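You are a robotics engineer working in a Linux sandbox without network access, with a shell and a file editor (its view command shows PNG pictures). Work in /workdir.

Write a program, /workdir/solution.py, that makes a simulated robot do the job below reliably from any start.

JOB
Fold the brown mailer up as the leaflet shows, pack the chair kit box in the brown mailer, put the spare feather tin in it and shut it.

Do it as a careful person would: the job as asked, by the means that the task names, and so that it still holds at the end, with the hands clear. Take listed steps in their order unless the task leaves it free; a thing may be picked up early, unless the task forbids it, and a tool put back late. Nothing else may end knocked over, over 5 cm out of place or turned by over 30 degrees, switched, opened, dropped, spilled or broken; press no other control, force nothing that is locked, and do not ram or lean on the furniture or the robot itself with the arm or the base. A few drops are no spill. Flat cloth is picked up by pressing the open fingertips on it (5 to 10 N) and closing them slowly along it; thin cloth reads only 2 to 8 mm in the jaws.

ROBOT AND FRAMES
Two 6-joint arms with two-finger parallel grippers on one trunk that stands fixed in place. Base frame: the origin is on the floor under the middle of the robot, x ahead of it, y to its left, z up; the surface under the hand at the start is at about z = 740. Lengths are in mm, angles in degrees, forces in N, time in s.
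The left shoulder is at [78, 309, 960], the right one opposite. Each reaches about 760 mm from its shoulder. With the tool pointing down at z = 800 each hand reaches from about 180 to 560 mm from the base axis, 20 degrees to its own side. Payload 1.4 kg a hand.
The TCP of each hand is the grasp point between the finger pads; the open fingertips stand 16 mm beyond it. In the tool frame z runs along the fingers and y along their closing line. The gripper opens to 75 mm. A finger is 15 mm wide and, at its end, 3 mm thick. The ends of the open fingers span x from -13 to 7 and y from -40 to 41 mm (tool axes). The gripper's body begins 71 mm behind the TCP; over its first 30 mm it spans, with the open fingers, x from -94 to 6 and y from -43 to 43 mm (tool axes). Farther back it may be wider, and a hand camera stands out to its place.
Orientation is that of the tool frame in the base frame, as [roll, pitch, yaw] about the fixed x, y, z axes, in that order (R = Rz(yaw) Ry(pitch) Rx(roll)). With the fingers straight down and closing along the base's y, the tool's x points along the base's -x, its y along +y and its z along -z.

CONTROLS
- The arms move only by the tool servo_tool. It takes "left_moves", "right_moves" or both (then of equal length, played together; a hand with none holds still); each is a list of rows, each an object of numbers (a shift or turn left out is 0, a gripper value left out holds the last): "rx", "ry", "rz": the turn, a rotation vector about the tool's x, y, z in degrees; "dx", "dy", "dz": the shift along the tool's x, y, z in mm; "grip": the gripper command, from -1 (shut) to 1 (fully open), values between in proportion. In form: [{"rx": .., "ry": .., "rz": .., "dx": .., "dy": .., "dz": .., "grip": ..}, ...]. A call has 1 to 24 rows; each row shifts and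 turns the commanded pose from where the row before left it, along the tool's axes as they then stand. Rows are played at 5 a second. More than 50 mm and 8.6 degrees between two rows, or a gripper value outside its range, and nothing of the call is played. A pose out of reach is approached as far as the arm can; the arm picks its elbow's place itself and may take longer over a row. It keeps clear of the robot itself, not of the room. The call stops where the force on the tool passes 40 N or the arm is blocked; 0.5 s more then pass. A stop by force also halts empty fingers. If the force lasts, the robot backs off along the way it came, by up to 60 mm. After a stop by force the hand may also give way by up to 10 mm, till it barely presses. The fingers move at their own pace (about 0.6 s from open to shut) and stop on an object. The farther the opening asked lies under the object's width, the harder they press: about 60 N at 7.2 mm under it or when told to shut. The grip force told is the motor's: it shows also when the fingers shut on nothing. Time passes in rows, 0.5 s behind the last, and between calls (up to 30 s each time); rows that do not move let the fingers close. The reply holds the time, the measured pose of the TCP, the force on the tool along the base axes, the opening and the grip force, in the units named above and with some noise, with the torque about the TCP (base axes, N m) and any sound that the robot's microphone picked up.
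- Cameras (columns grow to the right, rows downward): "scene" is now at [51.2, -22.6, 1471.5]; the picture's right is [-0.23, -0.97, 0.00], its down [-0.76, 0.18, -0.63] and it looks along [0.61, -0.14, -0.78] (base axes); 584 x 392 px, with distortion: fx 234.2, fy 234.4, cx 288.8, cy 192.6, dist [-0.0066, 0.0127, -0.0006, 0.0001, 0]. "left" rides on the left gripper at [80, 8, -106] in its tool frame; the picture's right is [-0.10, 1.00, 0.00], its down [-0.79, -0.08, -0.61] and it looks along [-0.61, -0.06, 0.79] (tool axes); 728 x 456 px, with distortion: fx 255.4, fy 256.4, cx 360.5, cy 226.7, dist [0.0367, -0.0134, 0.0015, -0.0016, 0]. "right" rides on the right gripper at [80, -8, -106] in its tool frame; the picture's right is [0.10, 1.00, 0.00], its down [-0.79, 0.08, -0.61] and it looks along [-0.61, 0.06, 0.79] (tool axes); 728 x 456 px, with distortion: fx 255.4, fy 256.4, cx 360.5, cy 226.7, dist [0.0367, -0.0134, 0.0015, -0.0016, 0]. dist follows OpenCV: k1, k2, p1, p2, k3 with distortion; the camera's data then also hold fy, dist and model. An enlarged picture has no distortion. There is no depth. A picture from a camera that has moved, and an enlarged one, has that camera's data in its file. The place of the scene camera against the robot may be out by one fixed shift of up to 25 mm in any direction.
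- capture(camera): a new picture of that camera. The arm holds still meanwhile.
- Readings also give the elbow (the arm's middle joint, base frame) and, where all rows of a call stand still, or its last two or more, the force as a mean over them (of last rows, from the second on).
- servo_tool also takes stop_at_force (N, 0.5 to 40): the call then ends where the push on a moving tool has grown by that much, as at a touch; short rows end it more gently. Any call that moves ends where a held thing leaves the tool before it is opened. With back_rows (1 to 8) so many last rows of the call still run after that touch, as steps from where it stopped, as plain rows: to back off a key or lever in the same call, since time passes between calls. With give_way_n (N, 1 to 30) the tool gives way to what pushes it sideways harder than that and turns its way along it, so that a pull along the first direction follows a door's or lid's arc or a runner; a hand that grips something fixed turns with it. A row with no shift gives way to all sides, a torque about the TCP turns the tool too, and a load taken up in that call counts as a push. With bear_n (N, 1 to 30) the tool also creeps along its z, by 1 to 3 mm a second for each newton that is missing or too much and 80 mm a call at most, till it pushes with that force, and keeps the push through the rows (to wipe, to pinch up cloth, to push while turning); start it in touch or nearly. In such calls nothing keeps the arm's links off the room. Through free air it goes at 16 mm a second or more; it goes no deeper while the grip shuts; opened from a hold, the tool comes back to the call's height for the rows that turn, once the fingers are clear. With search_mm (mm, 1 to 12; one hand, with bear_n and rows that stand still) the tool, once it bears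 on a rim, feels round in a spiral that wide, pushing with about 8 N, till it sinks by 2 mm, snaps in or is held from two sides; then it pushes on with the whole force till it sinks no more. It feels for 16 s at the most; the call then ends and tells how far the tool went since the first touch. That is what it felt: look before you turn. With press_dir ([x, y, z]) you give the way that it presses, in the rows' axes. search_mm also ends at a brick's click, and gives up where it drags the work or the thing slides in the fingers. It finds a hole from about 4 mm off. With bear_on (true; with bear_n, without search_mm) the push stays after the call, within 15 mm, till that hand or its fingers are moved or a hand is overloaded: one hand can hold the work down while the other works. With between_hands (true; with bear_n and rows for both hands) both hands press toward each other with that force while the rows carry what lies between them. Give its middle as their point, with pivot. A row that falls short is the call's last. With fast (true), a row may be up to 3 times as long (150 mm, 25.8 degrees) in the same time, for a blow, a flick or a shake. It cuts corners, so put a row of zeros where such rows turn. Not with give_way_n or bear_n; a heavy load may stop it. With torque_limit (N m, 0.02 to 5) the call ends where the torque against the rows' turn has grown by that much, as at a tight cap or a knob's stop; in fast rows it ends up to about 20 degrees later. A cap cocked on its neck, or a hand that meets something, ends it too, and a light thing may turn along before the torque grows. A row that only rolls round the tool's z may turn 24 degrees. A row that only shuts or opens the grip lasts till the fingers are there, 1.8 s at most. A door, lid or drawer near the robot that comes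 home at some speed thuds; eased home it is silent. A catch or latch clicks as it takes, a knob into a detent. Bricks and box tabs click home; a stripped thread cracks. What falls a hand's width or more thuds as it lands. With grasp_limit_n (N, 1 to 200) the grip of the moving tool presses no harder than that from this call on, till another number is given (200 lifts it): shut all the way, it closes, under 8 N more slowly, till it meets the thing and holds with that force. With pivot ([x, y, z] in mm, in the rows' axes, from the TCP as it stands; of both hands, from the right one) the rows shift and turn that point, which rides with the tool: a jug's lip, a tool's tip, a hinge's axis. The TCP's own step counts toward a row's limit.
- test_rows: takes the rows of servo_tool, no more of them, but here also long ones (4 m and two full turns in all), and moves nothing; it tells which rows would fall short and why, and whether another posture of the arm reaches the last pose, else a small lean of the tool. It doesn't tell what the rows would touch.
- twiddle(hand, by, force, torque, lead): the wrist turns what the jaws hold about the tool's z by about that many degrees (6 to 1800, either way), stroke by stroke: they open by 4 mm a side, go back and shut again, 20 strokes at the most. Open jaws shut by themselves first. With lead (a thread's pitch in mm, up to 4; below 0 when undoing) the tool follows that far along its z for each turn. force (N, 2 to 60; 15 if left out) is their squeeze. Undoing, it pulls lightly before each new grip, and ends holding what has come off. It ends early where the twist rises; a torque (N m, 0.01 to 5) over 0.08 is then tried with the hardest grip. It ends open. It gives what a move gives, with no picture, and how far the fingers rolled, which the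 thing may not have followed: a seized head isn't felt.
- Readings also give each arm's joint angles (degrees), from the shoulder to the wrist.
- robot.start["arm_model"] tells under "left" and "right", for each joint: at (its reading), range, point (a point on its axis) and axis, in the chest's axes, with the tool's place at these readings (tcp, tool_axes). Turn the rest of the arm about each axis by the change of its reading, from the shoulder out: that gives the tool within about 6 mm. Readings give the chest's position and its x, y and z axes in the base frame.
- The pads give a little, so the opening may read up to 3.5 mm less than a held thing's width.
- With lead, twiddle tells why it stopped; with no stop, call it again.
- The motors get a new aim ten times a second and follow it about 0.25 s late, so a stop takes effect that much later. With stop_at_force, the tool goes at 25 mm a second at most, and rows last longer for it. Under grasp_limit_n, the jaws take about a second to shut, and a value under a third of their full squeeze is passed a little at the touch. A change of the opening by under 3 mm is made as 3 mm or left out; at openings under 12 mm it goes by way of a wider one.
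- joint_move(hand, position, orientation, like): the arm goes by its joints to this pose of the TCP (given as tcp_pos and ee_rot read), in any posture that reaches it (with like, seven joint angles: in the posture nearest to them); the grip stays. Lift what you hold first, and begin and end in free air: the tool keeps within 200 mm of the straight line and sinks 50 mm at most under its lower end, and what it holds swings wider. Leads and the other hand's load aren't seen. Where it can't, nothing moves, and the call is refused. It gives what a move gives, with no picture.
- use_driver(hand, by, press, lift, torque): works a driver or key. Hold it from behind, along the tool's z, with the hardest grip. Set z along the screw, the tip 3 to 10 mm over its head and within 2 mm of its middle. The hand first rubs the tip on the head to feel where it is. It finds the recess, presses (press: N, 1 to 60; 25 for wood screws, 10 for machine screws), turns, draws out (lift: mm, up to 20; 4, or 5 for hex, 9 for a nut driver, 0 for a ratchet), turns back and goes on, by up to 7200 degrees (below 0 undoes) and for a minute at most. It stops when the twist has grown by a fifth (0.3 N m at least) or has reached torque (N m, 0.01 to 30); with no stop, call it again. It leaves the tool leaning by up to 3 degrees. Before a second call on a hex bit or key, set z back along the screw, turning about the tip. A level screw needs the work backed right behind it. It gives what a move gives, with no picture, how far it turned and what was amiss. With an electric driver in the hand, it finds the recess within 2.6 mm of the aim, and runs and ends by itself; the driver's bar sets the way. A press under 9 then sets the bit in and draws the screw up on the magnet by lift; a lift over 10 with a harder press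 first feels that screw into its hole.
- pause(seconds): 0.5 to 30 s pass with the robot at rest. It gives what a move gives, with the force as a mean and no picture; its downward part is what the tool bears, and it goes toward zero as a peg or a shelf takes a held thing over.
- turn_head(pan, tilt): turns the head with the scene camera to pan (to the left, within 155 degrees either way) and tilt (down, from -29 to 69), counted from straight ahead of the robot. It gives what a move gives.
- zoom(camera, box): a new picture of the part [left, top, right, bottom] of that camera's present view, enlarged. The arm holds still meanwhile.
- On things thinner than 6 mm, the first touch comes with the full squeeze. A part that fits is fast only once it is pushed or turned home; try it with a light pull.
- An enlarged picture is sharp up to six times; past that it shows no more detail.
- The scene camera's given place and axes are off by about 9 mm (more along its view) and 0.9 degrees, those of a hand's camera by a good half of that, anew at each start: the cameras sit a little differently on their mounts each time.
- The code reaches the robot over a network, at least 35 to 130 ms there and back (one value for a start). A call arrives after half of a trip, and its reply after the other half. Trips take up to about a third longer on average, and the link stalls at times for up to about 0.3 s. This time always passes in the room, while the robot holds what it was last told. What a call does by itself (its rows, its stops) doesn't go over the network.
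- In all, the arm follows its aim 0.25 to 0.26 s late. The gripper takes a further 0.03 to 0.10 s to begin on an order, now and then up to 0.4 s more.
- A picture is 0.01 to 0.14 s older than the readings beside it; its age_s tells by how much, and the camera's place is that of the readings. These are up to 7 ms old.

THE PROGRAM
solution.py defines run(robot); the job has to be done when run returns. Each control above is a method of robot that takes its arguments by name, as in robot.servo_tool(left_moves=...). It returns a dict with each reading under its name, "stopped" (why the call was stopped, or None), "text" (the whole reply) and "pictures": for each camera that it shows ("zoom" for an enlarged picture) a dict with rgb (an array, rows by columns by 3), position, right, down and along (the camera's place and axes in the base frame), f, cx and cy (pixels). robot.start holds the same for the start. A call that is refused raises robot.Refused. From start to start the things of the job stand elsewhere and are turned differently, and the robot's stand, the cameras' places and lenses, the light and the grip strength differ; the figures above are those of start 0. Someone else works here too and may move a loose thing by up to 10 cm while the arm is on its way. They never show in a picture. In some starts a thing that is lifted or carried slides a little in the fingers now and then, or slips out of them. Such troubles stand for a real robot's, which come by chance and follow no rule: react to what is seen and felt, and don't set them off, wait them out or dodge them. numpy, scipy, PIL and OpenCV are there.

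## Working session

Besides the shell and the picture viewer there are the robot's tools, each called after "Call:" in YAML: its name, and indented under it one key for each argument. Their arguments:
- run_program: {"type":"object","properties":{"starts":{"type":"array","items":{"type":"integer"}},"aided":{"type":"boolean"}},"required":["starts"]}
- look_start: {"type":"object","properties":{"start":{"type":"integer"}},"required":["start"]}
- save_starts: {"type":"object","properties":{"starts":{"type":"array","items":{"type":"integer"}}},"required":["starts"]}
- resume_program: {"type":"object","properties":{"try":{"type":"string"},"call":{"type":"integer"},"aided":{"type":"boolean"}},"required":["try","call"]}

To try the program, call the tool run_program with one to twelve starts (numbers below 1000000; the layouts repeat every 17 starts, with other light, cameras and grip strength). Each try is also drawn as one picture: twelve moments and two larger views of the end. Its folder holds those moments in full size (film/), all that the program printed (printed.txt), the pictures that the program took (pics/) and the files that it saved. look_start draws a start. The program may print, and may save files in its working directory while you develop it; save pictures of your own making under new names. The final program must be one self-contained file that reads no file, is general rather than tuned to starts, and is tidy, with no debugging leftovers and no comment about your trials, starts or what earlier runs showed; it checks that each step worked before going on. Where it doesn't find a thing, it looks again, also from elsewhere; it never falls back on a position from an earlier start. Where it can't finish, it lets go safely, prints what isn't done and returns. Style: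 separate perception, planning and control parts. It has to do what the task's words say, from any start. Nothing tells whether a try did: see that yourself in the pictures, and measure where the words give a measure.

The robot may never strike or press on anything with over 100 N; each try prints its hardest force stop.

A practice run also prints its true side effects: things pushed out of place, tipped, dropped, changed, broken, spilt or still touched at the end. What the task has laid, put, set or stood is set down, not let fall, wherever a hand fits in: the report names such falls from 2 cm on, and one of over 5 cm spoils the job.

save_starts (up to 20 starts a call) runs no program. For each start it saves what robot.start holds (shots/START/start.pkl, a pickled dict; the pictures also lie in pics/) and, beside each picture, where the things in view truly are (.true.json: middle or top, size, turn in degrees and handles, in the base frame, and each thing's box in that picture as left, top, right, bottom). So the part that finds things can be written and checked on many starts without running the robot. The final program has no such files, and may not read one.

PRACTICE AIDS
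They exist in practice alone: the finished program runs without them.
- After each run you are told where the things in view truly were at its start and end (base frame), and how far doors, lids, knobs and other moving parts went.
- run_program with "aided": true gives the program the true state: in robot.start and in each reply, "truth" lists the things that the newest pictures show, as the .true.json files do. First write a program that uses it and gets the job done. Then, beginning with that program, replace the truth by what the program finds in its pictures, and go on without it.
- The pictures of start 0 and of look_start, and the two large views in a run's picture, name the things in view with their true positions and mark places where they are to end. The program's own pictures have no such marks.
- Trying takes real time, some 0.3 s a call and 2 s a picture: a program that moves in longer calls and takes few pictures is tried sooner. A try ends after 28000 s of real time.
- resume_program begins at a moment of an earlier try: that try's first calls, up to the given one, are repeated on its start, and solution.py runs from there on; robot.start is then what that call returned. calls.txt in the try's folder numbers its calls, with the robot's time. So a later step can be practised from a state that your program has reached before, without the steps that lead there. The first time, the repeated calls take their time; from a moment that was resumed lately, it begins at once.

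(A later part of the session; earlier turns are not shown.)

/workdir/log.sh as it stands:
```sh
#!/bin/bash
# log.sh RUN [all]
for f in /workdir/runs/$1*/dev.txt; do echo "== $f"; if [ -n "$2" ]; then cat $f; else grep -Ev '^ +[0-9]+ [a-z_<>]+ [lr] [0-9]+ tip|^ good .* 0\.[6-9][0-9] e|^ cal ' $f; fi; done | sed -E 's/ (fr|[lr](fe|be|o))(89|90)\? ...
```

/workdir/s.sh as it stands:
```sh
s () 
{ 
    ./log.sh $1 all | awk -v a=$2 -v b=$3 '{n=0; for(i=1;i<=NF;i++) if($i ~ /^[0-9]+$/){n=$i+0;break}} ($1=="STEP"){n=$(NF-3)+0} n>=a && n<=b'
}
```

```bash
cd /workdir; cat src/e_job.py
```

```text
# ======================================================================================
# The job
# ======================================================================================

# A step's done is asked strictly while it has tries left, and leniently after that. Its outcomes are the hinge
# angles that it may leave behind when it is broken off.
Step = namedtuple('Step', 'title action done tries outcomes', defaults=((),))
SHUT = {'lid': 91, 'tuck': 88, ('wing', 1): 90, ('wing', -1): 90}


def half_rolled(s):
    return {(part, s): 52 for part in SIDE_PARTS}


class Job:
    def __init__(self, robot):
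        self.rig = Rig(robot)
        self.eyes = Eyes(robot, self.rig)
        self.hands, self.tries = None, Counter()
        self.stalled, self.clicks_before, self.laid = False, {}, set()

    def angle(self, name):
        return self.eyes.angles.get(name, 0)

    def is_shut(self, lenient=False):
        return self.angle('back') + self.angle('lid') > 172 - 4 * lenient

    def is_packed(self, name, lenient):
        packed = self.eyes.packed
        return name in packed and (lenient or name in self.laid and abs(packed[name][1] - slot_for(name, packed)[1]) < 4)

    def has_clicked(self, s):
        return self.rig.clicks > self.clicks_before.get(s, np.inf)

    def steps(self):
        def hinge(title, action, name, angle, tries, overtaken=self.is_shut):
            outcomes = [{name: share * angle} for share in (0.35, 0.7, 1.15)] + [RAISED_BACK] * (name == 'back')
            return Step(title, action, lambda lenient: self.angle(name) >= angle - 10 * lenient or overtaken(), tries, outcomes)
        steps = [Step(f'calibrate the {hand} hand', lambda hand=hand: self.hands.calibrate(hand),
                      lambda lenient, hand=hand: self.rig.calibrations[hand].fitted, 3) for hand in SIDE]
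        steps += [hinge('fold the front wall up', self.fold_front_wall, 'front', 58, 20, lambda: self.angle('back') > 20),
                  hinge('fold the back wall up', self.fold_back_wall, 'back', 78, 5, lambda: self.angle(('front ear', -1)) > 40)]
        for side in ('right', 'left'):
            s = SIDE[side]
            steps += [hinge(f'fold the {side} {ear} in', partial(self.fold_ear, (ear, s)), (ear, s), 72, 5) for ear in ('front ear', 'back ear')]
            steps += [Step(f'lock the {side} wall', partial(self.fold_side, s),
                           lambda lenient, s=s: is_locked(self.eyes.angles, s) and (lenient or self.has_clicked(s)),
                           5, [locked_side(s), half_rolled(s)])]
        steps += [hinge('crease the tuck flap', self.fold_tuck, 'tuck', 52, 4)]
        steps += [Step(f'pack the {name}', partial(self.pack, name), partial(self.is_packed, name), 5) for name in ('kit', 'tin')]
        steps += [hinge(f'fold the {side} wing in', partial(self.fold_wing, s), ('wing', s), 90, 4) for side, s in SIDE.items()]
        return steps + [Step('shut the lid', self.shut_lid, self.is_shut, 4, [{'lid': 20}, {'lid': 55}, SHUT])]

    def todo(self):
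        return [step for step in self.steps() if not step.done(self.tries[step.title] >= step.tries)]

    def attempt(self, step):
        self.tries[step.title] += 1
        try:
            step.action()
        except Trouble as trouble:
            print(f'Trouble in the step "{step.title}": {trouble}')
            self.hands.recover(step.outcomes)

    def work(self):
        """Always takes on the first step that is not, or no longer, done."""
        while (todo := self.todo()) and self.tries[todo[0].title] < todo[0].tries:
            self.attempt(todo[0])

    def survey(self):
        for hand in SIDE:
            self.rig.stow(hand)
        for pan, tilt in ((0, 60), (-8, 55), (8, 64), (-25, 55), (20, 50)):
            with suppress(Trouble):
                self.eyes.survey(pan, tilt)
                self.hands = Hands(self.rig, self.eyes)
                return
        raise Trouble('the mailer, the leaflet, the kit box and the tin were not all found')

    # ------------------------------------------------------------ the walls

    def fold_front_wall(self):
        stance = self.hands.place_blank()
        before = self.angle('front')
        bend = self.crack_front_wall(stance) if before < 13 + 12 * self.stalled else self.roll_front_wall(stance)
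        self.eyes.angles['front'] = 0.55 * bend
        if bend > 100:
            self.hands.park(stance.hand)
        self.eyes.look({'front': 22}, [{}, {'front': before}])
        self.stalled = self.angle('front') < before + 2 and not self.stalled

    def crack_front_wall(self, stance):
        hand, stand = stance.hand, crack_stand(stance)
        self.hands.approach(hand, shifted(stand, 40 * Z))
        for lean, seconds in ((22, 0.5), (stance.lean, 3)):
            self.hands.move(hand, touch_down(stand), 7)
            self.rig.grip(hand, WALL + np.repeat([1.8, -1.4, -4.6], 2), grasp_limit_n=28)
            keys = crack_keys(stance, self.rig.grip(hand, [0] * 2, grasp_limit_n=10), lean)
            self.hands.move(hand, keys, 8, 3, pinching=True)
            self.rig.pause(seconds)
            self.rig.grip(hand, [stand.width] * 2)
            self.hands.move(hand, [shifted(stand, 8 * Z)])
        self.hands.move(hand, [shifted(stand, 70 * Z)], 25)
        return stance.lean + 4

    def roll_front_wall(self, stance):
        hand, (stand, stroke) = stance.hand, fold_keys(stance, self.angle('front'))
        self.hands.approach(hand, shifted(stand, 70 * Z))
        self.hands.move(hand, touch_down(stand) + stroke, 8, 4.5, pinching=True, grasp_limit_n=10)
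        self.rig.pause(4)
        free = opened(stroke[-1], 75)
        self.hands.move(hand, [stroke[-1], free._replace(force=-6 * Z), shifted(free, 3 * Z), shifted(free, 55 * Z),
                               shifted(opened(stand, 75), 85 * Z)], 18, pinching=True)
        return stroke[-1].card['front']

    def press_on(self, key):
        self.hands.go_to('left', shifted(key, 45 * Z))
        self.hands.move('left', touch_down(key), 9)

    def lift_off(self, key):
        self.hands.move('left', [shifted(key, -3 * Z), shifted(key, 5 * Z), shifted(key, 85 * Z)], 16)

    def lever_under_lid(self):
        """The left hand tilts the blank by its front wall, so that the right one can get under the lid and raise it."""
        hands, entry = self.hands, rod_entry()
        hands.approach('right', entry[0])
        hands.move_hold([LIFT_CLAMP.key, LIFTED], 14, 4)
        hands.move('right', entry, 15)
        hands.move_hold([shifted(LIFT_CLAMP.key, vec(-3, 0, 3))], 12, 4)
        hands.let_go()
        self.eyes.look({'back': 10, 'front': 15}, [{'back': 4}], 20, hidden=True)
        self.press_on(BASE_HOLD)
        hands.move('right', [rod_key(*row) for row in ROD[:5]] + [rod_at(91)], 16)
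        self.rig.pause(4)
        hands.move('right', [rod_at(angle) for angle in (80, 65, 50, 30)], 20)
        self.lift_off(BASE_HOLD)
        self.eyes.look({'back': 12, 'front': 10}, [{'back': 44}, {'back': 0}], 30)
        if self.angle('back') < 20:
            raise Trouble('the finger missed the lid')

    def fold_back_wall(self):
        hands = self.hands
        hands.prepare(STAGES['back'])
        if self.angle('back') < 25:
            self.lever_under_lid()
        else:
            hands.let_go()
            behind = rod_at(max(self.angle('back') - 15, 20))
            hands.approach('right', drawn_back(behind, 90))
            hands.move('right', [behind], 15)
        self.press_on(FLAP_HOLD)
        hands.move('right', [rod_key(*row) for row in ROD if row[0] > self.angle('back')], 14)
        hands.move('right', overbend_keys(), 8)
        self.rig.pause(7)
        hands.move('right', overbend_keys(((160, 66, 0), (140, 85, 0))) + [rod_at(angle) for angle in (120, 108, 95, 80, 72)]
                   + [drawn_back(rod_at(72), 90)], 22)
        self.lift_off(FLAP_HOLD)
        self.eyes.angles.update(RAISED_BACK)
        hands.park('left', 'right')
        self.eyes.look({}, [{'front': 60}, {'front': 30}, {'back': 55}], 20, spring=18)

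    def fold_ear(self, name):
        hands, hand = self.hands, STAGES[name].hand
        hands.prepare(STAGES[name])
        stroke = ear_keys(name, self.eyes.angles)
        hands.approach(hand, drawn_back(stroke[0], 30))
        hands.move(hand, stroke, 10)
        self.rig.pause(5)
        back = [eased(key) for key in ear_keys(name, {**self.eyes.angles, name: 50})[-2:0:-1]]
        hands.move(hand, back + [drawn_back(back[-1], 70)], 15)
        self.eyes.angles[name] = 86
        hands.park(hand)
        self.eyes.look({name: 25}, [{}, {name: 45}, {name: 0}])

    def set_back_wall_upright(self):
        keys = upright_keys(self.angle('back'))
        self.hands.approach('right', drawn_back(keys[0], 30))
        self.hands.move('right', keys, 6)
        self.rig.pause(1)
        behind = upright_keys(96)[0]
        self.hands.move('right', [behind, drawn_back(behind, 45)])
        self.eyes.look({}, [{'back': 92}, {}])

    def roll_side_flap(self, s):
        hands, stage, entry = self.hands, STAGES['inner', s], flap_entry(s)
        if s < 0 and self.angle('back') < 87:
            self.set_back_wall_upright()
        hands.approach(stage.hand, entry[0])
        hands.move_hold([flap_lift(stage.clamp, s)], 5, 1)
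        hands.move(stage.hand, entry, 9)
        hands.move_hold([stage.clamp.key, pinned(stage.clamp.key)], 4)
        self.eyes.look({('outer', s): 8})
        self.clicks_before[s] = self.rig.clicks
        hands.move(stage.hand, roll_keys(s), 9, pinching=True, grasp_limit_n=15)

    def fold_side(self, s):
        hands, hand, (reach, _, off, clear) = self.hands, STAGES['inner', s].hand, lock_keys(s)
        hands.prepare(STAGES['inner', s])
        if is_locked(self.eyes.angles, s):
            reach[0] = opened(reach[0], 45)
            hands.approach(hand, shifted(reach[0], 60 * Z))
        else:
            self.roll_side_flap(s)
        for roll in (22, 28, 16):
            hands.move(hand, reach, 4, pinching=True, grasp_limit_n=60)
            self.rig.grip(hand, [0] * 3, pinching=True, grasp_limit_n=22)
            hands.move(hand, lock_keys(s, roll)[1], 8, 2, pinching=True)
            hands.move(hand, [off], 12, 4, pinching=True)
            if self.has_clicked(s):
                break
            reach = reach[-3:]
        hands.move(hand, [clear])
        hands.park(hand)
        self.eyes.look({('wing', s): 20, **dict.fromkeys(half_rolled(s), 12)}, [locked_side(s), half_rolled(s), {}])
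        if is_locked(self.eyes.angles, s):
            self.eyes.angles.update(locked_side(s))

    # ------------------------------------------------------------ the goods and the lid

    def fold_tuck(self):
        hands = self.hands
        hands.prepare(STAGES['tuck'])
        astride = opened(tuck_key(self.eyes.angles), 40)
        hands.approach('left', drawn_back(astride, 60))
        hands.move('left', [astride], 15)
        if self.rig.grip('left', [0] * 5, grasp_limit_n=30) < 1:
            raise Trouble('the fingers missed the tuck flap')
        hands.move('left', [key for key in tuck_keys() if key.card['tuck'] > self.angle('tuck')])
        self.rig.pause(4)
        back = tuck_keys(((-52, 110), (-35, 80)))
        hands.move('left', back)
        self.rig.grip('left', [45] * 3)
        hands.move('left', [drawn_back(opened(back[-1], 45), 70)], 20)
        self.eyes.look({'lid': 15, 'tuck': 22}, [{'lid': -24, 'tuck': 72}])

    def pack(self, name):
        hands, eyes = self.hands, self.eyes
        self.laid.discard(name)
        hands.prepare(STAGES['pack'], name)
        hands.stand_clear()
        ways = packing_ways(slot_for(name, eyes.packed), name in eyes.packed)
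        try:
            hands.transfer(name, [(apply(on_table(eyes.spot), way), eyes.spot[2] - 90) for way in ways])
            self.laid.add(name)
        except NoWay:
            if name not in eyes.packed:
                hands.set_aside(name)

    def fold_wing(self, s):
        hands, name = self.hands, ('wing', s)
        hand = STAGES[name].hand
        hands.prepare(STAGES[name])
        stroke = wing_keys(s, self.eyes.angles)
        hands.approach(hand, shifted(stroke[0], s * 38 * Y))
        hands.move(hand, stroke, 10)
        self.rig.pause(4)
        back = [eased(key) for key in wing_keys(s, {**self.eyes.angles, name: 70})[-2:0:-1]]
        hands.move(hand, back + [shifted(drawn_back(back[-1], 60), s * 20 * Y)], 15)
        self.eyes.look({name: 6, 'lid': 12, 'tuck': 10}, [{name: 101}, {name: 55}, {}])

    def shut_lid(self):
        hands = self.hands
        hands.prepare(STAGES['lid'])
        stroke = shut_keys(self.eyes.angles)
        hands.approach('left', shifted(stroke[0], 35 * Z))
        hands.move('left', stroke, 7, 4, pinching=True, grasp_limit_n=15)
        self.rig.pause(4)
        hands.move('left', [shifted(stroke[-1], 5 * Z), shifted(stroke[-1], 70 * Z)], 10)
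        self.eyes.angles.update(SHUT)
        hands.park('left')
        self.eyes.look({'lid': 15}, [{}, {'lid': 55}, {'lid': 20}])


def run(robot):
    job = Job(robot)
    try:
        job.survey()
        job.work()
    except (Trouble, robot.Refused) as trouble:
        print('Giving up:', trouble)
    if job.hands:
        with suppress(Trouble, robot.Refused):
            job.hands.let_go()
            job.hands.park(*SIDE)
    todo = job.todo()
    print('Not done: ' + '; '.join(step.title for step in todo) if todo else 'The mailer is folded, packed and shut.')
```

```bash
cd /workdir; cat src/c_plan.py src/d_move.py
```

```text
# ======================================================================================
# Planning: where the work fits, and the ways through free air
# ======================================================================================

AMPLE = 10
SIGHTINGS = 12
NEAR_BODY = 270
RADII = {'kit': norm(KIT_SIZE[:2]) / 2, 'tin': TIN_SIZE[0] / 2}
SPOT_SEARCH = mesh(range(-70, 71, 14), range(-270, 141, 22), range(-21, 29, 7)), mesh(range(-9, 10, 3), range(-15, 16, 5), range(-4, 5, 2))
PARKED = {hand: solve(hand, (vec(215, 520 * s, 1000), tool(55 * s, 0))) for hand, s in SIDE.items()}


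class Room:
    """The table and the things on and around it that the hands and the mailer must keep off."""

    def __init__(self, table, leaflet):
        self.table, self.leaflet, self.goods = table, leaflet, {}

    def gap(self, points, goods=()):
        """Distance from the leaflet with its stand, the wall behind the table, the clutter to its right, and these goods."""
        x, y, z = np.moveaxis(apply(inverse(on_table(self.leaflet)), points), -1, 0)
        beyond = np.stack([z * sind(30) - x * cosd(30), x - 215, np.abs(y) - 212, z - 260], -1)
        gaps = [norm(np.maximum(beyond, 0)) + np.minimum(beyond.max(-1), 0), self.table[0] + TABLE_SIZE[0] - points[..., 0],
                np.maximum(points[..., 1] - self.table[1] + 70, z - 15)]
        return np.min(gaps + [self.good_gap(name, points) for name in goods], 0)

    def good_gap(self, name, points):
        half = SIZES[name] / 2
        return box_gap(apply(inverse(on_table(self.goods[name])), points) - Z * half[2], half)

    def inside(self, points):
        """How far points lie inside the table's edges."""
        return -box_gap(points[..., :2] - self.table - TABLE_SIZE / 2, TABLE_SIZE / 2)


def joint_aim(calibration, key, place=WORLD):
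    """The joint readings at a key, and the aim beyond them at which the soft arm gives the key's force."""
    p, R = chain(place, key[:2])
    contact = TIP + Y * key.finger * (key.width / 2 + 1)
    q = calibration.joints_for((p - R @ contact, R))
    return q, pressing(calibration.hand, q, contact, turn(place[1], key.force))


def least(checks, count, floor=-12):
    """The least of several margins for each of count cases; hopeless cases are not examined further."""
    margin = np.full(count, float(AMPLE))
    for check in checks[::3] + checks[1::3] + checks[2::3]:
        alive = np.flatnonzero(margin > floor)
        if len(alive):
            margin[alive] = np.minimum(margin[alive], check(alive))
    return margin


class Planner:
    """Judges places and ways by their margin: the least of the gaps (mm) and of the joints' reserves (degrees)."""

    def __init__(self, calibrations, room):
        self.calibrations, self.room, self.best_spots, self.parked = calibrations, room, {}, set()

    def key_margin(self, hand, key, shape, spots, goods=(), beside=None):
        """The margin of one key with the mailer at each spot, while the other hand is at the key beside."""
        place, calibration = on_table(spots), self.calibrations[hand]
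        q, aim = joint_aim(calibration, key, place)
        points, radii = arm_shape(hand, calibration.posture(q), key.width)
        arm = points[:, -ARM_BALLS:]
        card = card_gap(stacked(panel_poses({**shape, **key.card})), apply(inverse(place), arm).reshape(-1, 3))
        margins = [joint_margin(q), joint_margin(aim) + 2, trunk_gap(hand, aim, key.width) - 4,
                   (self.room.gap(points, goods) - radii).min(-1) - 12,
                   (np.minimum(card.reshape(len(spots), -1), arm[..., 2] - TABLE_Z) - radii[-ARM_BALLS:]).min(-1) + 2]
        if key.force[2] < -7 and key.p[2] < 10:
            margins.append(self.room.inside(chain(place, key[:2])[0]) - 6)
        if beside:
            other = self.calibrations[OTHER[hand]]
            others, sizes = arm_shape(OTHER[hand], other.posture(joint_aim(other, beside, place)[0]), beside.width)
            margins += [(norm(a[:, -ARM_BALLS:, None] - b[:, None, ::2]) - radii[-ARM_BALLS:, None] - sizes[::2]).min((1, 2)) - 15
                        for a, b in ((points, others), (others, points))]
        return np.min(margins, 0)

    def card_margin(self, shape, spots, goods=()):
        place = on_table(spots)
        points = apply(place, card_points(shape))
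        return np.minimum(np.minimum(self.room.gap(points, goods) - 8, plate_gap(points)).min(-1), self.room.inside(place[0]) - 25)

    def margin(self, stage, spots, goods=()):
        spots = np.atleast_2d(spots)
        work = [(OTHER[stage.hand], key, None) for key in stage.holds]
        work += [(stage.hand, key, stage.holds[-1] if stage.holds and i % 3 == 1 else None) for i, key in enumerate(stage.keys)]
        return least([lambda i: self.card_margin(stage.shape, spots[i], goods)]
                     + [lambda i, job=job: self.key_margin(*job[:2], stage.shape, spots[i], goods, job[2]) for job in work], len(spots))

    def best_spot(self, stage):
        if id(stage) not in self.best_spots:
            best = stage.best
            for offsets in SPOT_SEARCH if self.margin(stage, best)[0] < AMPLE - 2 else ():
                spots = best + offsets
                best = spots[np.argmax(self.margin(stage, spots) - apart(spots, stage.best) / 45)]
            self.best_spots[id(stage)] = best
        return self.best_spots[id(stage)]

    def will_do(self, stage, now, best, lenience):
        """Whether the mailer is nearly as well off where it is as at the best spot."""
        here, there = self.margin(stage, [now, best], self.parked & set(self.room.goods))
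        return apart(now, stage.best) < apart(best, stage.best) + 28 + 6 * lenience and here > min(there, 8) - 3 - 2 * lenience

    def in_the_way(self, margin):
        """The goods that spoil a margin, which is given as a function of the goods that count."""
        return [name for name in self.room.goods if margin([name])[0] < min(margin([])[0], -4 if name in self.parked else 3)]

    def parking_places(self, name):
        """Free places for a good beside all that the left hand sweeps through in the stages."""
        calibration, radius = self.calibrations['left'], RADII[name]
        q = np.array([joint_aim(calibration, key, on_table(self.best_spot(stage)))[0]
                      for stage in STAGES.values() if stage.hand == 'left' for key in stage.keys])
        swept, radii = arm_shape('left', calibration.posture(q), 0)
        points = mesh(np.arange(NEAR_BODY - 35 + radius, 500, 20), range(200, 400, 20), [TABLE_Z])
        beside = np.maximum(norm(swept[..., :2] - points[:, None, None, :2]) - radius, 0)
        gap = (np.hypot(beside, np.maximum(swept[..., 2] - TABLE_Z - SIZES[name][2], 0)) - radii).min((1, 2))
        others = self.room.gap(points + 10 * Z, [other for other in self.room.goods if other != name])
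        points = points[(gap > 17) & (others > radius + 25) & (self.room.inside(points) > 40)]
        if not len(points):
            raise Trouble(f'there is no free place for the {name}')
        return points[np.argsort(np.abs(points[:, 0] - NEAR_BODY - 45))[:16]]

    def drag(self, shape, start, end):
        """The hand and the key that can best slide the flat blank between two spots."""
        return max(product(SIDE, DRAG_KEYS), key=lambda way: self.leg_margin(way[0], [way[1]], shape, start, end)[0])

    def front_wall_place(self, now):
        """A stance for the front wall, and where the flat blank has to be dragged for it."""
        for spots in (now[None], now + mesh(range(-140, 141, 14), range(-140, 141, 20), [0])):
            best = -np.inf, None, None, None
            for stance in STANCES if len(spots) == 1 else [s for s in STANCES if abs(s.v) > 50]:
                margin = self.margin(front_wall_stage(stance), spots)
                merit = margin - apart(spots, now) / 40 - abs(stance.tilt) / 8 + stance.lean / 2.5
                if merit.max() > best[0]:
                    best = merit.max(), stance, spots[merit.argmax()], margin[merit.argmax()]
            if best[3] > 4:
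                break
        return best[1:3]

    def leg_margin(self, hand, keys, shape, starts, ends, goods=()):
        """The margin of moving the mailer straight between spots with a hand at these keys."""
        starts, ends = np.broadcast_arrays(np.atleast_2d(starts), ends)
        allowance = np.maximum(6 - self.card_margin(shape, starts, goods), 0)
        checks = []
        for t in np.linspace(0, 1, 7):
            spots = starts + (ends - starts) * t
            checks.append(lambda i, spots=spots, t=t: self.card_margin(shape, spots[i], goods) + allowance[i] * (1 - t) + 2)
            checks += [lambda i, spots=spots, key=key: self.key_margin(hand, key, shape, spots[i], goods) for key in keys]
        return least(checks, len(starts), -9)

    def carries(self, clamps, shape, start, goal):
        """One or two legs (clamp, end spot) that take the mailer to the goal; the clamps come in order of preference."""
        def rate(starts, ends):
            margins = np.array([np.minimum(self.leg_margin(c.hand, [c.key, clamp_entry(c, shape)[0]], shape, starts, ends), 5)
                                - i / 20 for i, c in enumerate(clamps)])
            return margins.max(0), margins.argmax(0)
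        (margin,), (choice,) = rate(start, goal)
        if margin > 1:
            return [(clamps[choice], goal)]
        vias = (start + goal) / 2 + mesh(range(-60, 61, 30), range(-100, 101, 40), np.array([-0.5, -0.25, 0, 0.25, 0.5]) * (goal - start)[2])
        (first, a), (second, b) = rate(start, vias), rate(vias, goal)
        i = np.argmax(np.minimum(first, second) - (apart(vias, start) + apart(vias, goal)) / 200)
        if max(margin, min(first[i], second[i])) < -8:
            raise Trouble('no way was found to move the mailer')
        return [(clamps[a[i]], vias[i]), (clamps[b[i]], goal)] if min(first[i], second[i]) > margin else [(clamps[choice], goal)]

    def viewpoints(self, hand, mount, spot, random):
        """Widely differing joint angles from which a hand's camera sees the flat blank past its fingers, in an order with short ways."""
        n = 8000
        R = rot(Z, random.uniform(-180, 180, n)) @ rot(Y, 180 - random.uniform(0, 68, n)) @ rot(Z, random.uniform(-180, 180, n))
        along = turn(R, mount[1] @ (0, -sind(10), cosd(10)))
        target = apply(on_table(spot + (WORK_SPOT - spot) * [0.5, 0.5, 0]), random.uniform([-10, -90, 0], [120, 90, 0], (n, 3)))
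        p = target - along * random.uniform(230, 390, (n, 1)) - R @ mount[0]
        q = self.calibrations[hand].joints_for((p, R))
        q = q[(along[:, 2] < -0.6) & (joint_margin(q) > 10) & (q[:, 2] < 150) & (p[:, 0] > 240) & (p[:, 2] < 1000)]
        points, radii = arm_shape(hand, self.calibrations[hand].posture(q), 75)
        clear = (np.minimum(self.room.gap(points) - 60, points[..., 2] - TABLE_Z - 85) - radii).min(-1)
        q = q[(clear > 0) & (trunk_gap(hand, q, 75) > 20) & ((points[..., 1] * SIDE[hand] - radii).min(-1) > -420)]
        if len(q) < 2 * SIGHTINGS:
            raise Trouble(f'the {hand} hand cannot look at the blank')
        chosen = [PARKED[hand]]
        for _ in range(SIGHTINGS + 6):
            chosen.append(q[norm((q[:, None] - chosen) * [1.5, 1.5, 1.5, 1, 1, 0.6]).min(1).argmax()])
        for i in range(1, SIGHTINGS):
            chosen[i:SIGHTINGS + 1] = sorted(chosen[i:SIGHTINGS + 1], key=lambda q: np.abs(q - chosen[i - 1]).max())
        return chosen[1:]


class Space:
    """Free air as it is at one moment for one hand, between the room, the mailer and the other arm."""

    def __init__(self, planner, hand, spot, angles, other_arm, goods):
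        self.hand, self.calibration, self.room, self.goods = hand, planner.calibrations[hand], planner.room, goods
        self.doubt = 0 if self.calibration.fitted else 35
        self.to_mailer, self.card, rim = inverse(on_table(spot)), stacked(panel_poses(angles)), card_points(angles)
        self.extent = rim.min(0) - 70, rim.max(0) + 70
        points, radii = other_arm
        self.other_hand, self.other_balls = cKDTree(points[radii == 0]), (points[radii > 0], radii[radii > 0])

    def clearance(self, q, width):
        points, radii = arm_shape(self.hand, self.calibration.posture(q), width, True)
        local = apply(self.to_mailer, points)
        gaps = np.minimum(self.room.gap(points) - 10, local[..., 2])
        near = ((local > self.extent[0]) & (local < self.extent[1])).all(-1)
        gaps[near] = np.minimum(gaps[near], card_gap(self.card, local[near]))
        for name in self.goods:
            gaps = np.minimum(gaps, self.room.good_gap(name, points))
        some = (radii > 0) | (np.arange(len(radii)) % 4 == 0)
        other = np.minimum(self.other_hand.query(points[:, some], distance_upper_bound=110)[0],
                           (norm(points[:, some, None] - self.other_balls[0]) - self.other_balls[1]).min(-1))
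        return np.min([(gaps - radii).min(-1) - self.doubt, (other - radii[some]).min(-1) - 18, trunk_gap(self.hand, q, width) + 4], 0)

    def route(self, start, goal, width, random, need=16):
        """Joint angles to pass, in straight lines, from start to goal."""
        ends = np.array([start, goal])
        at_ends = self.clearance(ends, width)

        def free(a, b):
            samples = random.permutation(np.linspace(a, b, int(np.abs(a - b).max() / 2.5) + 3)[1:-1])
            for q in np.split(samples, [4, 14]):
                needs = np.minimum((at_ends - 2 + 0.3 * np.abs(q[:, None] - ends).max(-1)).min(-1), need)
                if len(q) and (self.clearance(q, width) < needs).any():
                    return False
            return True
        if free(start, goal):
            return [goal]
        p, R = forward(self.hand, ends)[:2]
        vias = [q for lift in (60 * Z, -70 * R[:, :, 2], 140 * Z) for q in solve(self.hand, (p + lift, R))]
        vias += [start + (goal - start) * random.random() + random.normal(size=6) * (5 + i / 14) for i in range(600)]
        reached = [], []
        for via in vias:
            via = np.clip(via, JOINT_RANGE[:, 0] + 3, JOINT_RANGE[:, 1] - 3)
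            if self.clearance(via[None], width)[0] < need:
                continue
            links = [free(end, via) for end in ends]
            if all(links):
                return [via, goal]
            for side in np.flatnonzero(links):
                reached[side].append(via)
                for partner in sorted(reached[1 - side], key=lambda q: norm(q - via))[:5]:
                    if free(via, partner):
                        return ([partner, via] if side else [via, partner]) + [goal]
        raise Trouble(f'no free way was found for the {self.hand} hand')

    def carry(self, name, start, yaw, opening, rise, ends):
        """The keys (in the world) that come down by rise, grasp a good and take it, low, along the best of these ends.

        An end is a list of points for the good and its azimuth at them, or None where any will do.
< truncated lines 251-355 >
...in spread(list(keys), step, degrees):
            q = np.clip(joint_aim(self.calibrations[hand], key)[1], *JOINT_RANGE.T)
            aim = Aim(*forward(hand, q)[:2], asked_opening(key))
            aims += straight(aims[-1], aim, 1.4 * step, 1.4 * degrees)
        self.play(hand, aims[1:], **options)

    def grip(self, hand, openings, **options):
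        self.play(hand, [self.aims[hand]._replace(opening=opening) for opening in openings], **options)
        return self.width(hand)

    def travel(self, hand, route, opening):
        """Along straight lines in joint space, through free air, where the hand has to end up as it is told."""
        for goal in route:
            if hand in self.adrift:
                self.anchor(hand)
            start = solve(hand, self.aims[hand][:2])
            p, R = forward(hand, np.linspace(start, goal, 51))[:2]
            pace = max(norm(np.diff(p, axis=0)).max() / 46, norm(rvec(tr(R[:-1]) @ R[1:])).max() / 8.2)
            p, R = forward(hand, np.linspace(start, goal, int(50 * pace) + 2)[1:])[:2]
            self.play(hand, [Aim(*pose, opening) for pose in zip(p, R)])
        if hand in self.adrift or steps_needed(self.pose(hand), self.aims[hand], 10, 3) > 1:
            self.anchor(hand)

    def anchor(self, hand):
        """After a stop or a shortfall it is not exactly known what the hand was told; a joint move settles that."""
        p, R, _ = self.aims[hand]
        with suppress(self.robot.Refused):
            self.note(self.robot.joint_move(hand=hand, position=p.tolist(), like=list(self.reading[hand + '_joint angles']),
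                                            orientation=Rotation.from_matrix(R).as_euler('xyz', degrees=True).tolist()))
            self.adrift.discard(hand)

    def stow(self, hand):
        """From the start, before anything is known of the room: towards the shoulder, then out of the camera's view."""
        (p, R), centre = self.pose(hand), shoulder(hand)
        out = (p - centre) * [1, 1, 0]
        near = centre + out * min(1, 270 / norm(out)) + (max(p[2], 990) - centre[2]) * Z
        self.travel(hand, [solve(hand, (near, R)), PARKED[hand]], 75)

    def back_off(self, hand):
        """Out of whatever touch the hand is in: the load off, the fingers a little wider, and back the way they point."""
        p, R = self.pose(hand)
        width = self.width(hand)
        opening = min(75, width + 22) if width > 1 else 0
        aims = straight(self.aims[hand], Aim(p, R, self.aims[hand].opening), 12, 5) + [Aim(p, R, opening)] * 4
        self.play(hand, aims + straight(aims[-1], Aim(p - 60 * R[:, 2] + 15 * Z, R, opening), 15, 5), pinching=True)


Hold = namedtuple('Hold', 'clamp spot angles')


class Hands:
    """What all steps need: ways through free air, a hold on the mailer, and putting it and the goods where they suit."""

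    def __init__(self, rig, eyes):
        self.rig, self.eyes = rig, eyes
        self.planner = Planner(rig.calibrations, eyes.room)
        self.random = np.random.default_rng(0)
        self.hold, self.missed_at = None, np.inf

    def move(self, hand, keys, *pace, **options):
        """Through keys of the mailer's frame."""
        self.rig.move(hand, [placed(key, self.eyes.spot) for key in keys], *pace, **options)

    def move_hold(self, keys, *pace):
        self.rig.move(self.hold.clamp.hand, [placed(key, self.hold.spot) for key in keys], *pace)

    def space(self, hand, but=None):
        goods = [name for name in self.eyes.room.goods if name != but]
        return Space(self.planner, hand, self.eyes.spot, self.eyes.angles, self.rig.shape(OTHER[hand]), goods)

    def go(self, hand, q, opening):
        start = solve(hand, self.rig.aims[hand][:2])
        self.rig.travel(hand, self.space(hand).route(start, q, max(opening, self.rig.width(hand)), self.random), opening)

    def go_to(self, hand, key):
        self.go(hand, joint_aim(self.rig.calibrations[hand], placed(key, self.eyes.spot))[0], key.width)

    def approach(self, hand, key):
        """Goes to a key; a mailer that no hand holds is then checked to be still in its place."""
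        spot = self.eyes.spot
        self.go_to(hand, key)
        if not self.hold:
            self.eyes.look()
            if apart(spot, self.eyes.spot) > 14:
                raise Trouble('the mailer has moved')

    def parked(self, hand):
        return np.abs(solve(hand, self.rig.aims[hand][:2]) - PARKED[hand]).max() < 4

    def park(self, *hands):
        for hand in hands:
            if not self.parked(hand):
                self.go(hand, PARKED[hand], self.rig.aims[hand].opening)

    def calibrate(self, hand):
        spot, sightings = self.eyes.spot, []
        for q in self.planner.viewpoints(hand, self.eyes.mounts[hand], spot, self.random):
            if len(sightings) < SIGHTINGS:
                self.go(hand, q, 75)
                with suppress(Trouble):
                    sightings.append(self.eyes.sighting(hand))
        self.park(hand)
        self.eyes.look()
        if apart(spot, self.eyes.spot) > 6 or len(sightings) < SIGHTINGS - 3:
            raise Trouble('the blank has moved, or was seen too seldom')
        agreeing = [s for s, misfit in zip(sightings, fit_calibration(hand, sightings)[1]) if misfit < 3]
        if len(agreeing) < SIGHTINGS - 3:
            raise Trouble('the sightings disagree')
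        self.rig.calibrations[hand] = fit_calibration(hand, agreeing)[0]
        self.centre_world()

    def centre_world(self):
        """Shifts the world frame onto the frame of the arms, in which the working places are given."""
        fitted = [calibration for calibration in self.rig.calibrations.values() if calibration.fitted]
        shift = np.mean([calibration.values[4, :3] for calibration in fitted], 0) * [-1, -1, 0]
        self.rig.calibrations.update({calibration.hand: calibration.shifted(shift) for calibration in fitted})
        self.eyes.shift_world(shift)

    # ------------------------------------------------------------ holding and moving the mailer

    def let_go(self):
        if self.hold:
            above, astride = clamp_entry(self.hold.clamp, self.hold.angles)
            self.move_hold([self.hold.clamp.key, astride, above], 14)
            if not any(is_locked(self.eyes.angles, s) for s in (1, -1)):
                self.eyes.angles['front'] = self.hold.angles['front']
            self.hold = None

    def stand_clear(self):
        """Both hands away from the table, and a new look at all that is on it."""
        if not all(map(self.parked, SIDE)):
            self.let_go()
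            self.park(*SIDE)
            self.eyes.look(spring=10)
            self.eyes.look_at_goods(list(self.eyes.room.goods))

    def take(self, clamp):
        if self.hold and self.hold.clamp == clamp:
            return
        self.stand_clear()
        above, astride = clamp_entry(clamp, self.eyes.angles)
        self.approach(clamp.hand, above)
        self.hold = Hold(clamp, self.eyes.spot, dict(self.eyes.angles))
        self.move(clamp.hand, [above, astride, clamp.key], 14, grasp_limit_n=40)
        if not 1 < self.rig.grip(clamp.hand, [clamp.key.width + 13] * 4 + [0] * 4) < clamp.key.width + 5:
            raise Trouble('the fingers missed the wall')
        self.move_hold([pinned(clamp.key)], 5)
        if clamp.wall == 'front':
            self.eyes.angles['front'] = 90
        self.eyes.look()

    def carry(self, end):
        """Takes the held mailer to a spot, just off the table."""
        key, start = self.hold.clamp.key, self.hold.spot
        goal = start + end - self.eyes.spot
        way = [placed(shifted(key, 10 * Z), spot) for spot in np.linspace(start, goal, int(apart(start, goal) / 20) + 2)]
        self.rig.move(self.hold.clamp.hand, [placed(key, start)] + way + [placed(k, goal) for k in (key, pinned(key))], 20, 4)
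        self.hold, self.eyes.spot = self.hold._replace(spot=goal), end
        self.eyes.look({name: reach for name, reach in springy(self.eyes.angles, 6).items() if name != 'front'})

    def prepare(self, stage, but=None):
        """Puts the mailer where the stage has room, the goods (but one) out of its way, and the holding hand in its place."""
        planner, best, carried = self.planner, self.planner.best_spot(stage), 0
        for _ in range(9):
            spot, shape, held = self.eyes.spot, self.eyes.angles, self.hold and self.hold.clamp
            clamp, end = None, spot
            if not planner.will_do(stage, spot, best, carried):
                locked = [side_clamp('right')] if is_locked(shape, -1) else []
                clamp, end = planner.carries([c for c in (held, stage.clamp) if c] + locked + FRONT_CLAMPS, shape, spot, best)[0]
            goods = planner.in_the_way(lambda names: planner.margin(stage, best if clamp else spot, set(names) - {but}))
            if clamp:
                goods += planner.in_the_way(lambda names: planner.leg_margin(clamp.hand, [clamp.key], shape, spot, end, names))
            if goods:
                self.set_aside(goods[0])
            elif clamp:
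                self.take(clamp)
                self.park(OTHER[clamp.hand])
                self.carry(end)
                carried += end is best
            elif held == stage.clamp:
                return
            elif stage.clamp:
                self.take(stage.clamp)
            else:
                self.stand_clear()
        raise Trouble('the mailer could not be put in place')

    def place_blank(self):
        """Slides the flat blank under two fingertips till a hand can get at its front wall; gives the stance for that."""
        planner = self.planner
        for _ in range(10):
            spot, shape = self.eyes.spot, self.eyes.angles
            stance, goal = planner.front_wall_place(spot)
            goods = planner.in_the_way(lambda names: planner.margin(front_wall_stage(stance), goal, names))
            distance = norm(goal - spot)
            if distance > 0:
                way = (goal - spot) / distance
                end = spot + way * (min(distance, 90) + DRAG_LAG)
                hand, key = planner.drag(shape, spot, end)
                goods += planner.in_the_way(lambda names: planner.leg_margin(hand, [key], shape, spot, end, names))
            if goods:
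                self.set_aside(goods[0])
            elif distance == 0:
                self.park(OTHER[stance.hand])
                return stance
            else:
                self.park(OTHER[hand])
                self.approach(hand, shifted(key, 30 * Z))
                pull = [placed(key, at)._replace(force=key.force + 3 * way) for at in (self.eyes.spot, end)]
                lift = [placed(k, end) for k in (key, shifted(key, 3 * Z), shifted(key, 60 * Z))]
                self.rig.move(hand, [placed(k, self.eyes.spot) for k in touch_down(key)] + pull + lift, 9)
                self.eyes.spot = end - way * DRAG_LAG
                self.eyes.look(reach=40)
        raise Trouble('the blank could not be slid into place')

    # ------------------------------------------------------------ the goods

    def way_out(self):
        """Up from the mailer's floor to where the open hand is in front of the tuck flap's edge."""
        return rot(Z, self.eyes.spot[2]) @ (-20, 0, 85)

    def pick_up(self, name, ends):
        """Grasps a good with the left hand; gives the keys that take it on to the best of these ends.

        The hand's camera has the last word on where the good is, unless the scene camera finds it again where that missed it.
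        """
        eyes = self.eyes
        point, yaw = eyes.good_place(name)
        opening, rise = (RELEASE + 2, self.way_out()) if name in eyes.packed else (75, 70 * Z)
        above, *keys = self.space('left', name).carry(name, point, yaw, opening, rise, ends)
        self.go('left', joint_aim(self.rig.calibrations['left'], opened(above, opening))[0], opening)
        seen = eyes.good_near(eyes.hand_view('left')[0], name, point, 14)
        if seen is None and norm(point - self.missed_at) < 5:
            seen = vec(*point[:2], yaw)
        self.missed_at = point if seen is None else np.inf
        turned = 0 if seen is None or name == 'tin' else wrap(seen[2] - yaw, 180)
        if seen is None or abs(turned) > 12:
            raise Trouble(f'the {name} is not where it was')
        grasp, lift = (tipped(key, rot(Z, turned), point, (seen - point) * [1, 1, 0]) for key in keys[:2])
        self.rig.move('left', [shifted(opened(grasp, opening), 35 * Z), opened(grasp, opening)], 14)
        eyes.packed.pop(name, None)
        eyes.room.goods[name] = seen
        if abs(self.rig.grip('left', [0] * 6, grasp_limit_n=GRIP_FORCE[name]) - SIZES[name][1] + 1) > 4:
            raise Trouble(f'the {name} is not in the fingers')
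        return [lift] + keys[2:]

    def transfer(self, name, ends):
        """Takes a good to the best of these ends, sets it down there and looks where it has come to lie."""
        *way, last = self.pick_up(name, ends)
        self.rig.move('left', way + [shifted(last, 18 * Z)], 20)
        self.rig.move('left', [last], 4)
        self.rig.grip('left', [RELEASE] * 3)
        self.rig.move('left', [shifted(opened(last, RELEASE), rise) for rise in (35 * Z, self.way_out())], 15)
        self.eyes.room.goods[name] = vec(*last.p[:2], np.degrees(np.arctan2(*last.R[1::-1, 0])))
        self.stand_clear()

    def set_aside(self, name):
        """The kit box needs the most room, so it goes first if it has to go at all."""
        self.stand_clear()
        stage = STAGES['inner', 1]
        if 'kit' in self.planner.in_the_way(partial(self.planner.margin, stage, self.planner.best_spot(stage))):
            name = 'kit'
        self.transfer(name, [([point + 30 * Z, point - 2 * Z], None) for point in self.planner.parking_places(name)])
        self.planner.parked.add(name)

    def recover(self, outcomes):
        """Frees both hands and looks at everything anew, with guesses at what came of the step."""
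        for last in (False, False, True):
            self.free_hands()
            with suppress(Trouble):
                self.eyes.look({}, [{}, *outcomes], spring=40)
            with suppress(() if last else Trouble):
                self.park(*SIDE)
                self.eyes.look({}, [{}, *outcomes], spring=40)
                self.eyes.look_at_goods(list(self.eyes.room.goods))
                return

    def free_hands(self):
        """The working hand first, then the one that holds."""
        holder = self.hold and self.hold.clamp.hand
        for hand in sorted(SIDE, key=lambda hand: hand == holder):
            with suppress(Trouble):
                if hand == holder:
                    self.let_go()
                elif not self.parked(hand):
                    self.rig.back_off(hand)
        if self.hold:
            self.hold = None
            with suppress(Trouble):
                self.rig.back_off(holder)
```

```bash
cd /workdir; . s.sh; s 121_start96 60 100 | cut -c1-260
```

```text
 61 calibrate r 14 tip [34 -18 222] lead [-1 1 -1] 0.4 F [1 -2 0] w 75.0
 63 park r 14 tip [-56 -203 243] lead [-0 -0 -2] 0.2 F [0 -0 0] w 75.0
 look 64 0.75:227 [265 -313 2] e[0 0 0] 
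STEP 2 fold the front wall up call 64 t=83.1 real 91 
 65 approach r 13 tip [2 -2 34] lead [-2 2 -1] 0.2 F [-1 -0 1] w 75.0
 look 66 0.70:155 [263 -312 2] e[0.8 0 0 ] 
 68 place_blank r 30 tip [38 -103 62] lead [1 -1 1] 0.5 F [1 0 -2] w 75.0
 look 69 0.74:180 [276 -357 2] e[0.1 -0.2 -0.2] 
 >> 70 right hand out of reach, approached as far as the arm can: row 15 (row 15: the arm would meet the robot's body; short by 3.0 mm and 6.0 degrees)
 70 approach r 17 tip [-78 -61 45] lead [-0 -0 0] 0.0 F [2 -1 0] w 70.0
TROUBLE 70 the right hand fell short ['crack_front_wall', 'approach', 'go_to', 'go', 'travel', 'play', 'play']
 71 back_off r 10 tip [-79 -77 116] lead [0 -2 0] 0.9 F [-1 3 -2] w 75.0
 look 72 0.75:223/0.75:222/0.75:220/0.65:204 [276 -357 2] e[0.1 -0.2 -0.2] 
 anchor 73 right [0.4 1.2 -0.8] None
 74 park r 4 tip [-73 -164 239] lead [-0 -1 2] 0.5 F [-2 3 -2] w 75.0
 look 75 0.76:234/0.76:233/0.76:231/0.57:212 [276 -357 2] e[0.1 -0.2 -0.2] 
 good 76 kit [366 210 -3] 0.93 e[-2.6 -1.1 0.4]
 good 76 tin [353 -31 0] 0.83 e[-2.4 -0.9 0 ]
STEP 2 fold the front wall up call 76 t=111.6 real 138 
 >> 77 right hand out of reach, approached as far as the arm can: row 6 (row 6: the arm would meet the robot's body; short by 24.0 mm and 4.0 degrees)
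 77 approach r 6 tip [-80 -79 59] lead [-0 0 0] 0.0 F [-3 4 2] w 70.0
 anchor 78 right [-0.1 0 -0.1] None
 look 79 0.75:209 [276 -357 2] e[0.1 -0.2 -0.2] 
 >> 80 right hand out of reach, approached as far as the arm can: row 2 (row 2: the arm would meet the robot's body; short by 9.0 mm and 1.0 degrees)
 80 crack_front_wall r 11 tip [-80 -77 54] lead [0 0 0] 0.0 F [0 -2 -0] w 70.0
TROUBLE 80 the right hand fell short ['crack_front_wall', 'move', 'move', 'play', 'play']
 81 back_off r 10 tip [-82 -94 122] lead [-0 -3 3] 0.4 F [1 1 -0] w 75.0
 look 82 0.76:228/0.76:228/0.76:225/0.57:207 [276 -357 2] e[0.1 -0.2 -0.2] 
 anchor 83 right [0.4 1 -0.9] None
 84 park r 5 tip [-74 -165 240] lead [-0 -0 1] 0.6 F [-3 4 -4] w 75.0
 look 85 0.76:235/0.76:234/0.76:232/0.57:214 [276 -357 2] e[0.1 -0.2 -0.2] 
 good 86 kit [366 210 -3] 0.93 e[-2.6 -1.1 0.4]
 good 86 tin [353 -31 0] 0.84 e[-2.4 -0.9 0 ]
STEP 2 fold the front wall up call 86 t=126.0 real 161 
 >> 87 right hand out of reach, approached as far as the arm can: row 6 (row 6: the arm would meet the robot's body; short by 24.0 mm and 4.0 degrees)
 87 approach r 6 tip [-81 -79 59] lead [0 0 0] 0.0 F [-1 -0 2] w 70.0
 anchor 88 right [-0.3 -0.4 0.2] None
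 look 89 0.74:208 [276 -357 2] e[0.1 -0.2 -0.2] 
 >> 90 right hand out of reach, approached as far as the arm can: row 1 (row 1: the arm would meet the robot's body; short by 4.0 mm and 0.0 degrees)
 90 crack_front_wall r 11 tip [-82 -77 56] lead [-0 -0 -0] 0.0 F [-0 4 1] w 70.0
TROUBLE 90 the right hand fell short ['crack_front_wall', 'move', 'move', 'play', 'play']
 91 back_off r 10 tip [-83 -95 124] lead [-1 -2 4] 0.5 F [1 -0 -2] w 75.0
 look 92 0.77:231/0.76:230/0.77:228/0.66:211 [276 -357 2] e[0.1 -0.2 -0.2] 
 anchor 93 right [1.2 1.4 -1.1] None
 94 park r 4 tip [-76 -166 239] lead [2 2 2] 0.5 F [-3 3 -2] w 75.0
 look 95 0.77:236/0.76:235/0.76:233/0.58:214 [276 -357 2] e[0.1 -0.2 -0.2] 
 good 96 kit [366 210 -3] 0.93 e[-2.6 -1.1 0.4]
 good 96 tin [353 -31 0] 0.84 e[-2.4 -0.9 0 ]
STEP 2 fold the front wall up call 96 t=140.0 real 183 
 >> 97 right hand out of reach, approached as far as the arm can: row 6 (row 6: the arm would meet the robot's body; short by 24.0 mm and 4.0 degrees)
 97 approach r 6 tip [-79 -79 58] lead [-0 -0 -0] 0.0 F [1 -0 0] w 70.0
 anchor 98 right [0 0 0.1] None
 look 99 0.75:208 [276 -357 2] e[0.1 -0.2 -0.2] 
 >> 100 right hand out of reach, approached as far as the arm can: row 2 (row 2: the arm would meet the robot's body; short by 7.0 mm and 1.0 degrees)
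 100 crack_front_wall r 11 tip [-80 -76 51] lead [-0 0 0] 0.0 F [-2 0 0] w 70.0
TROUBLE 100 the right hand fell short ['crack_front_wall', 'move', 'move', 'play', 'play']
```

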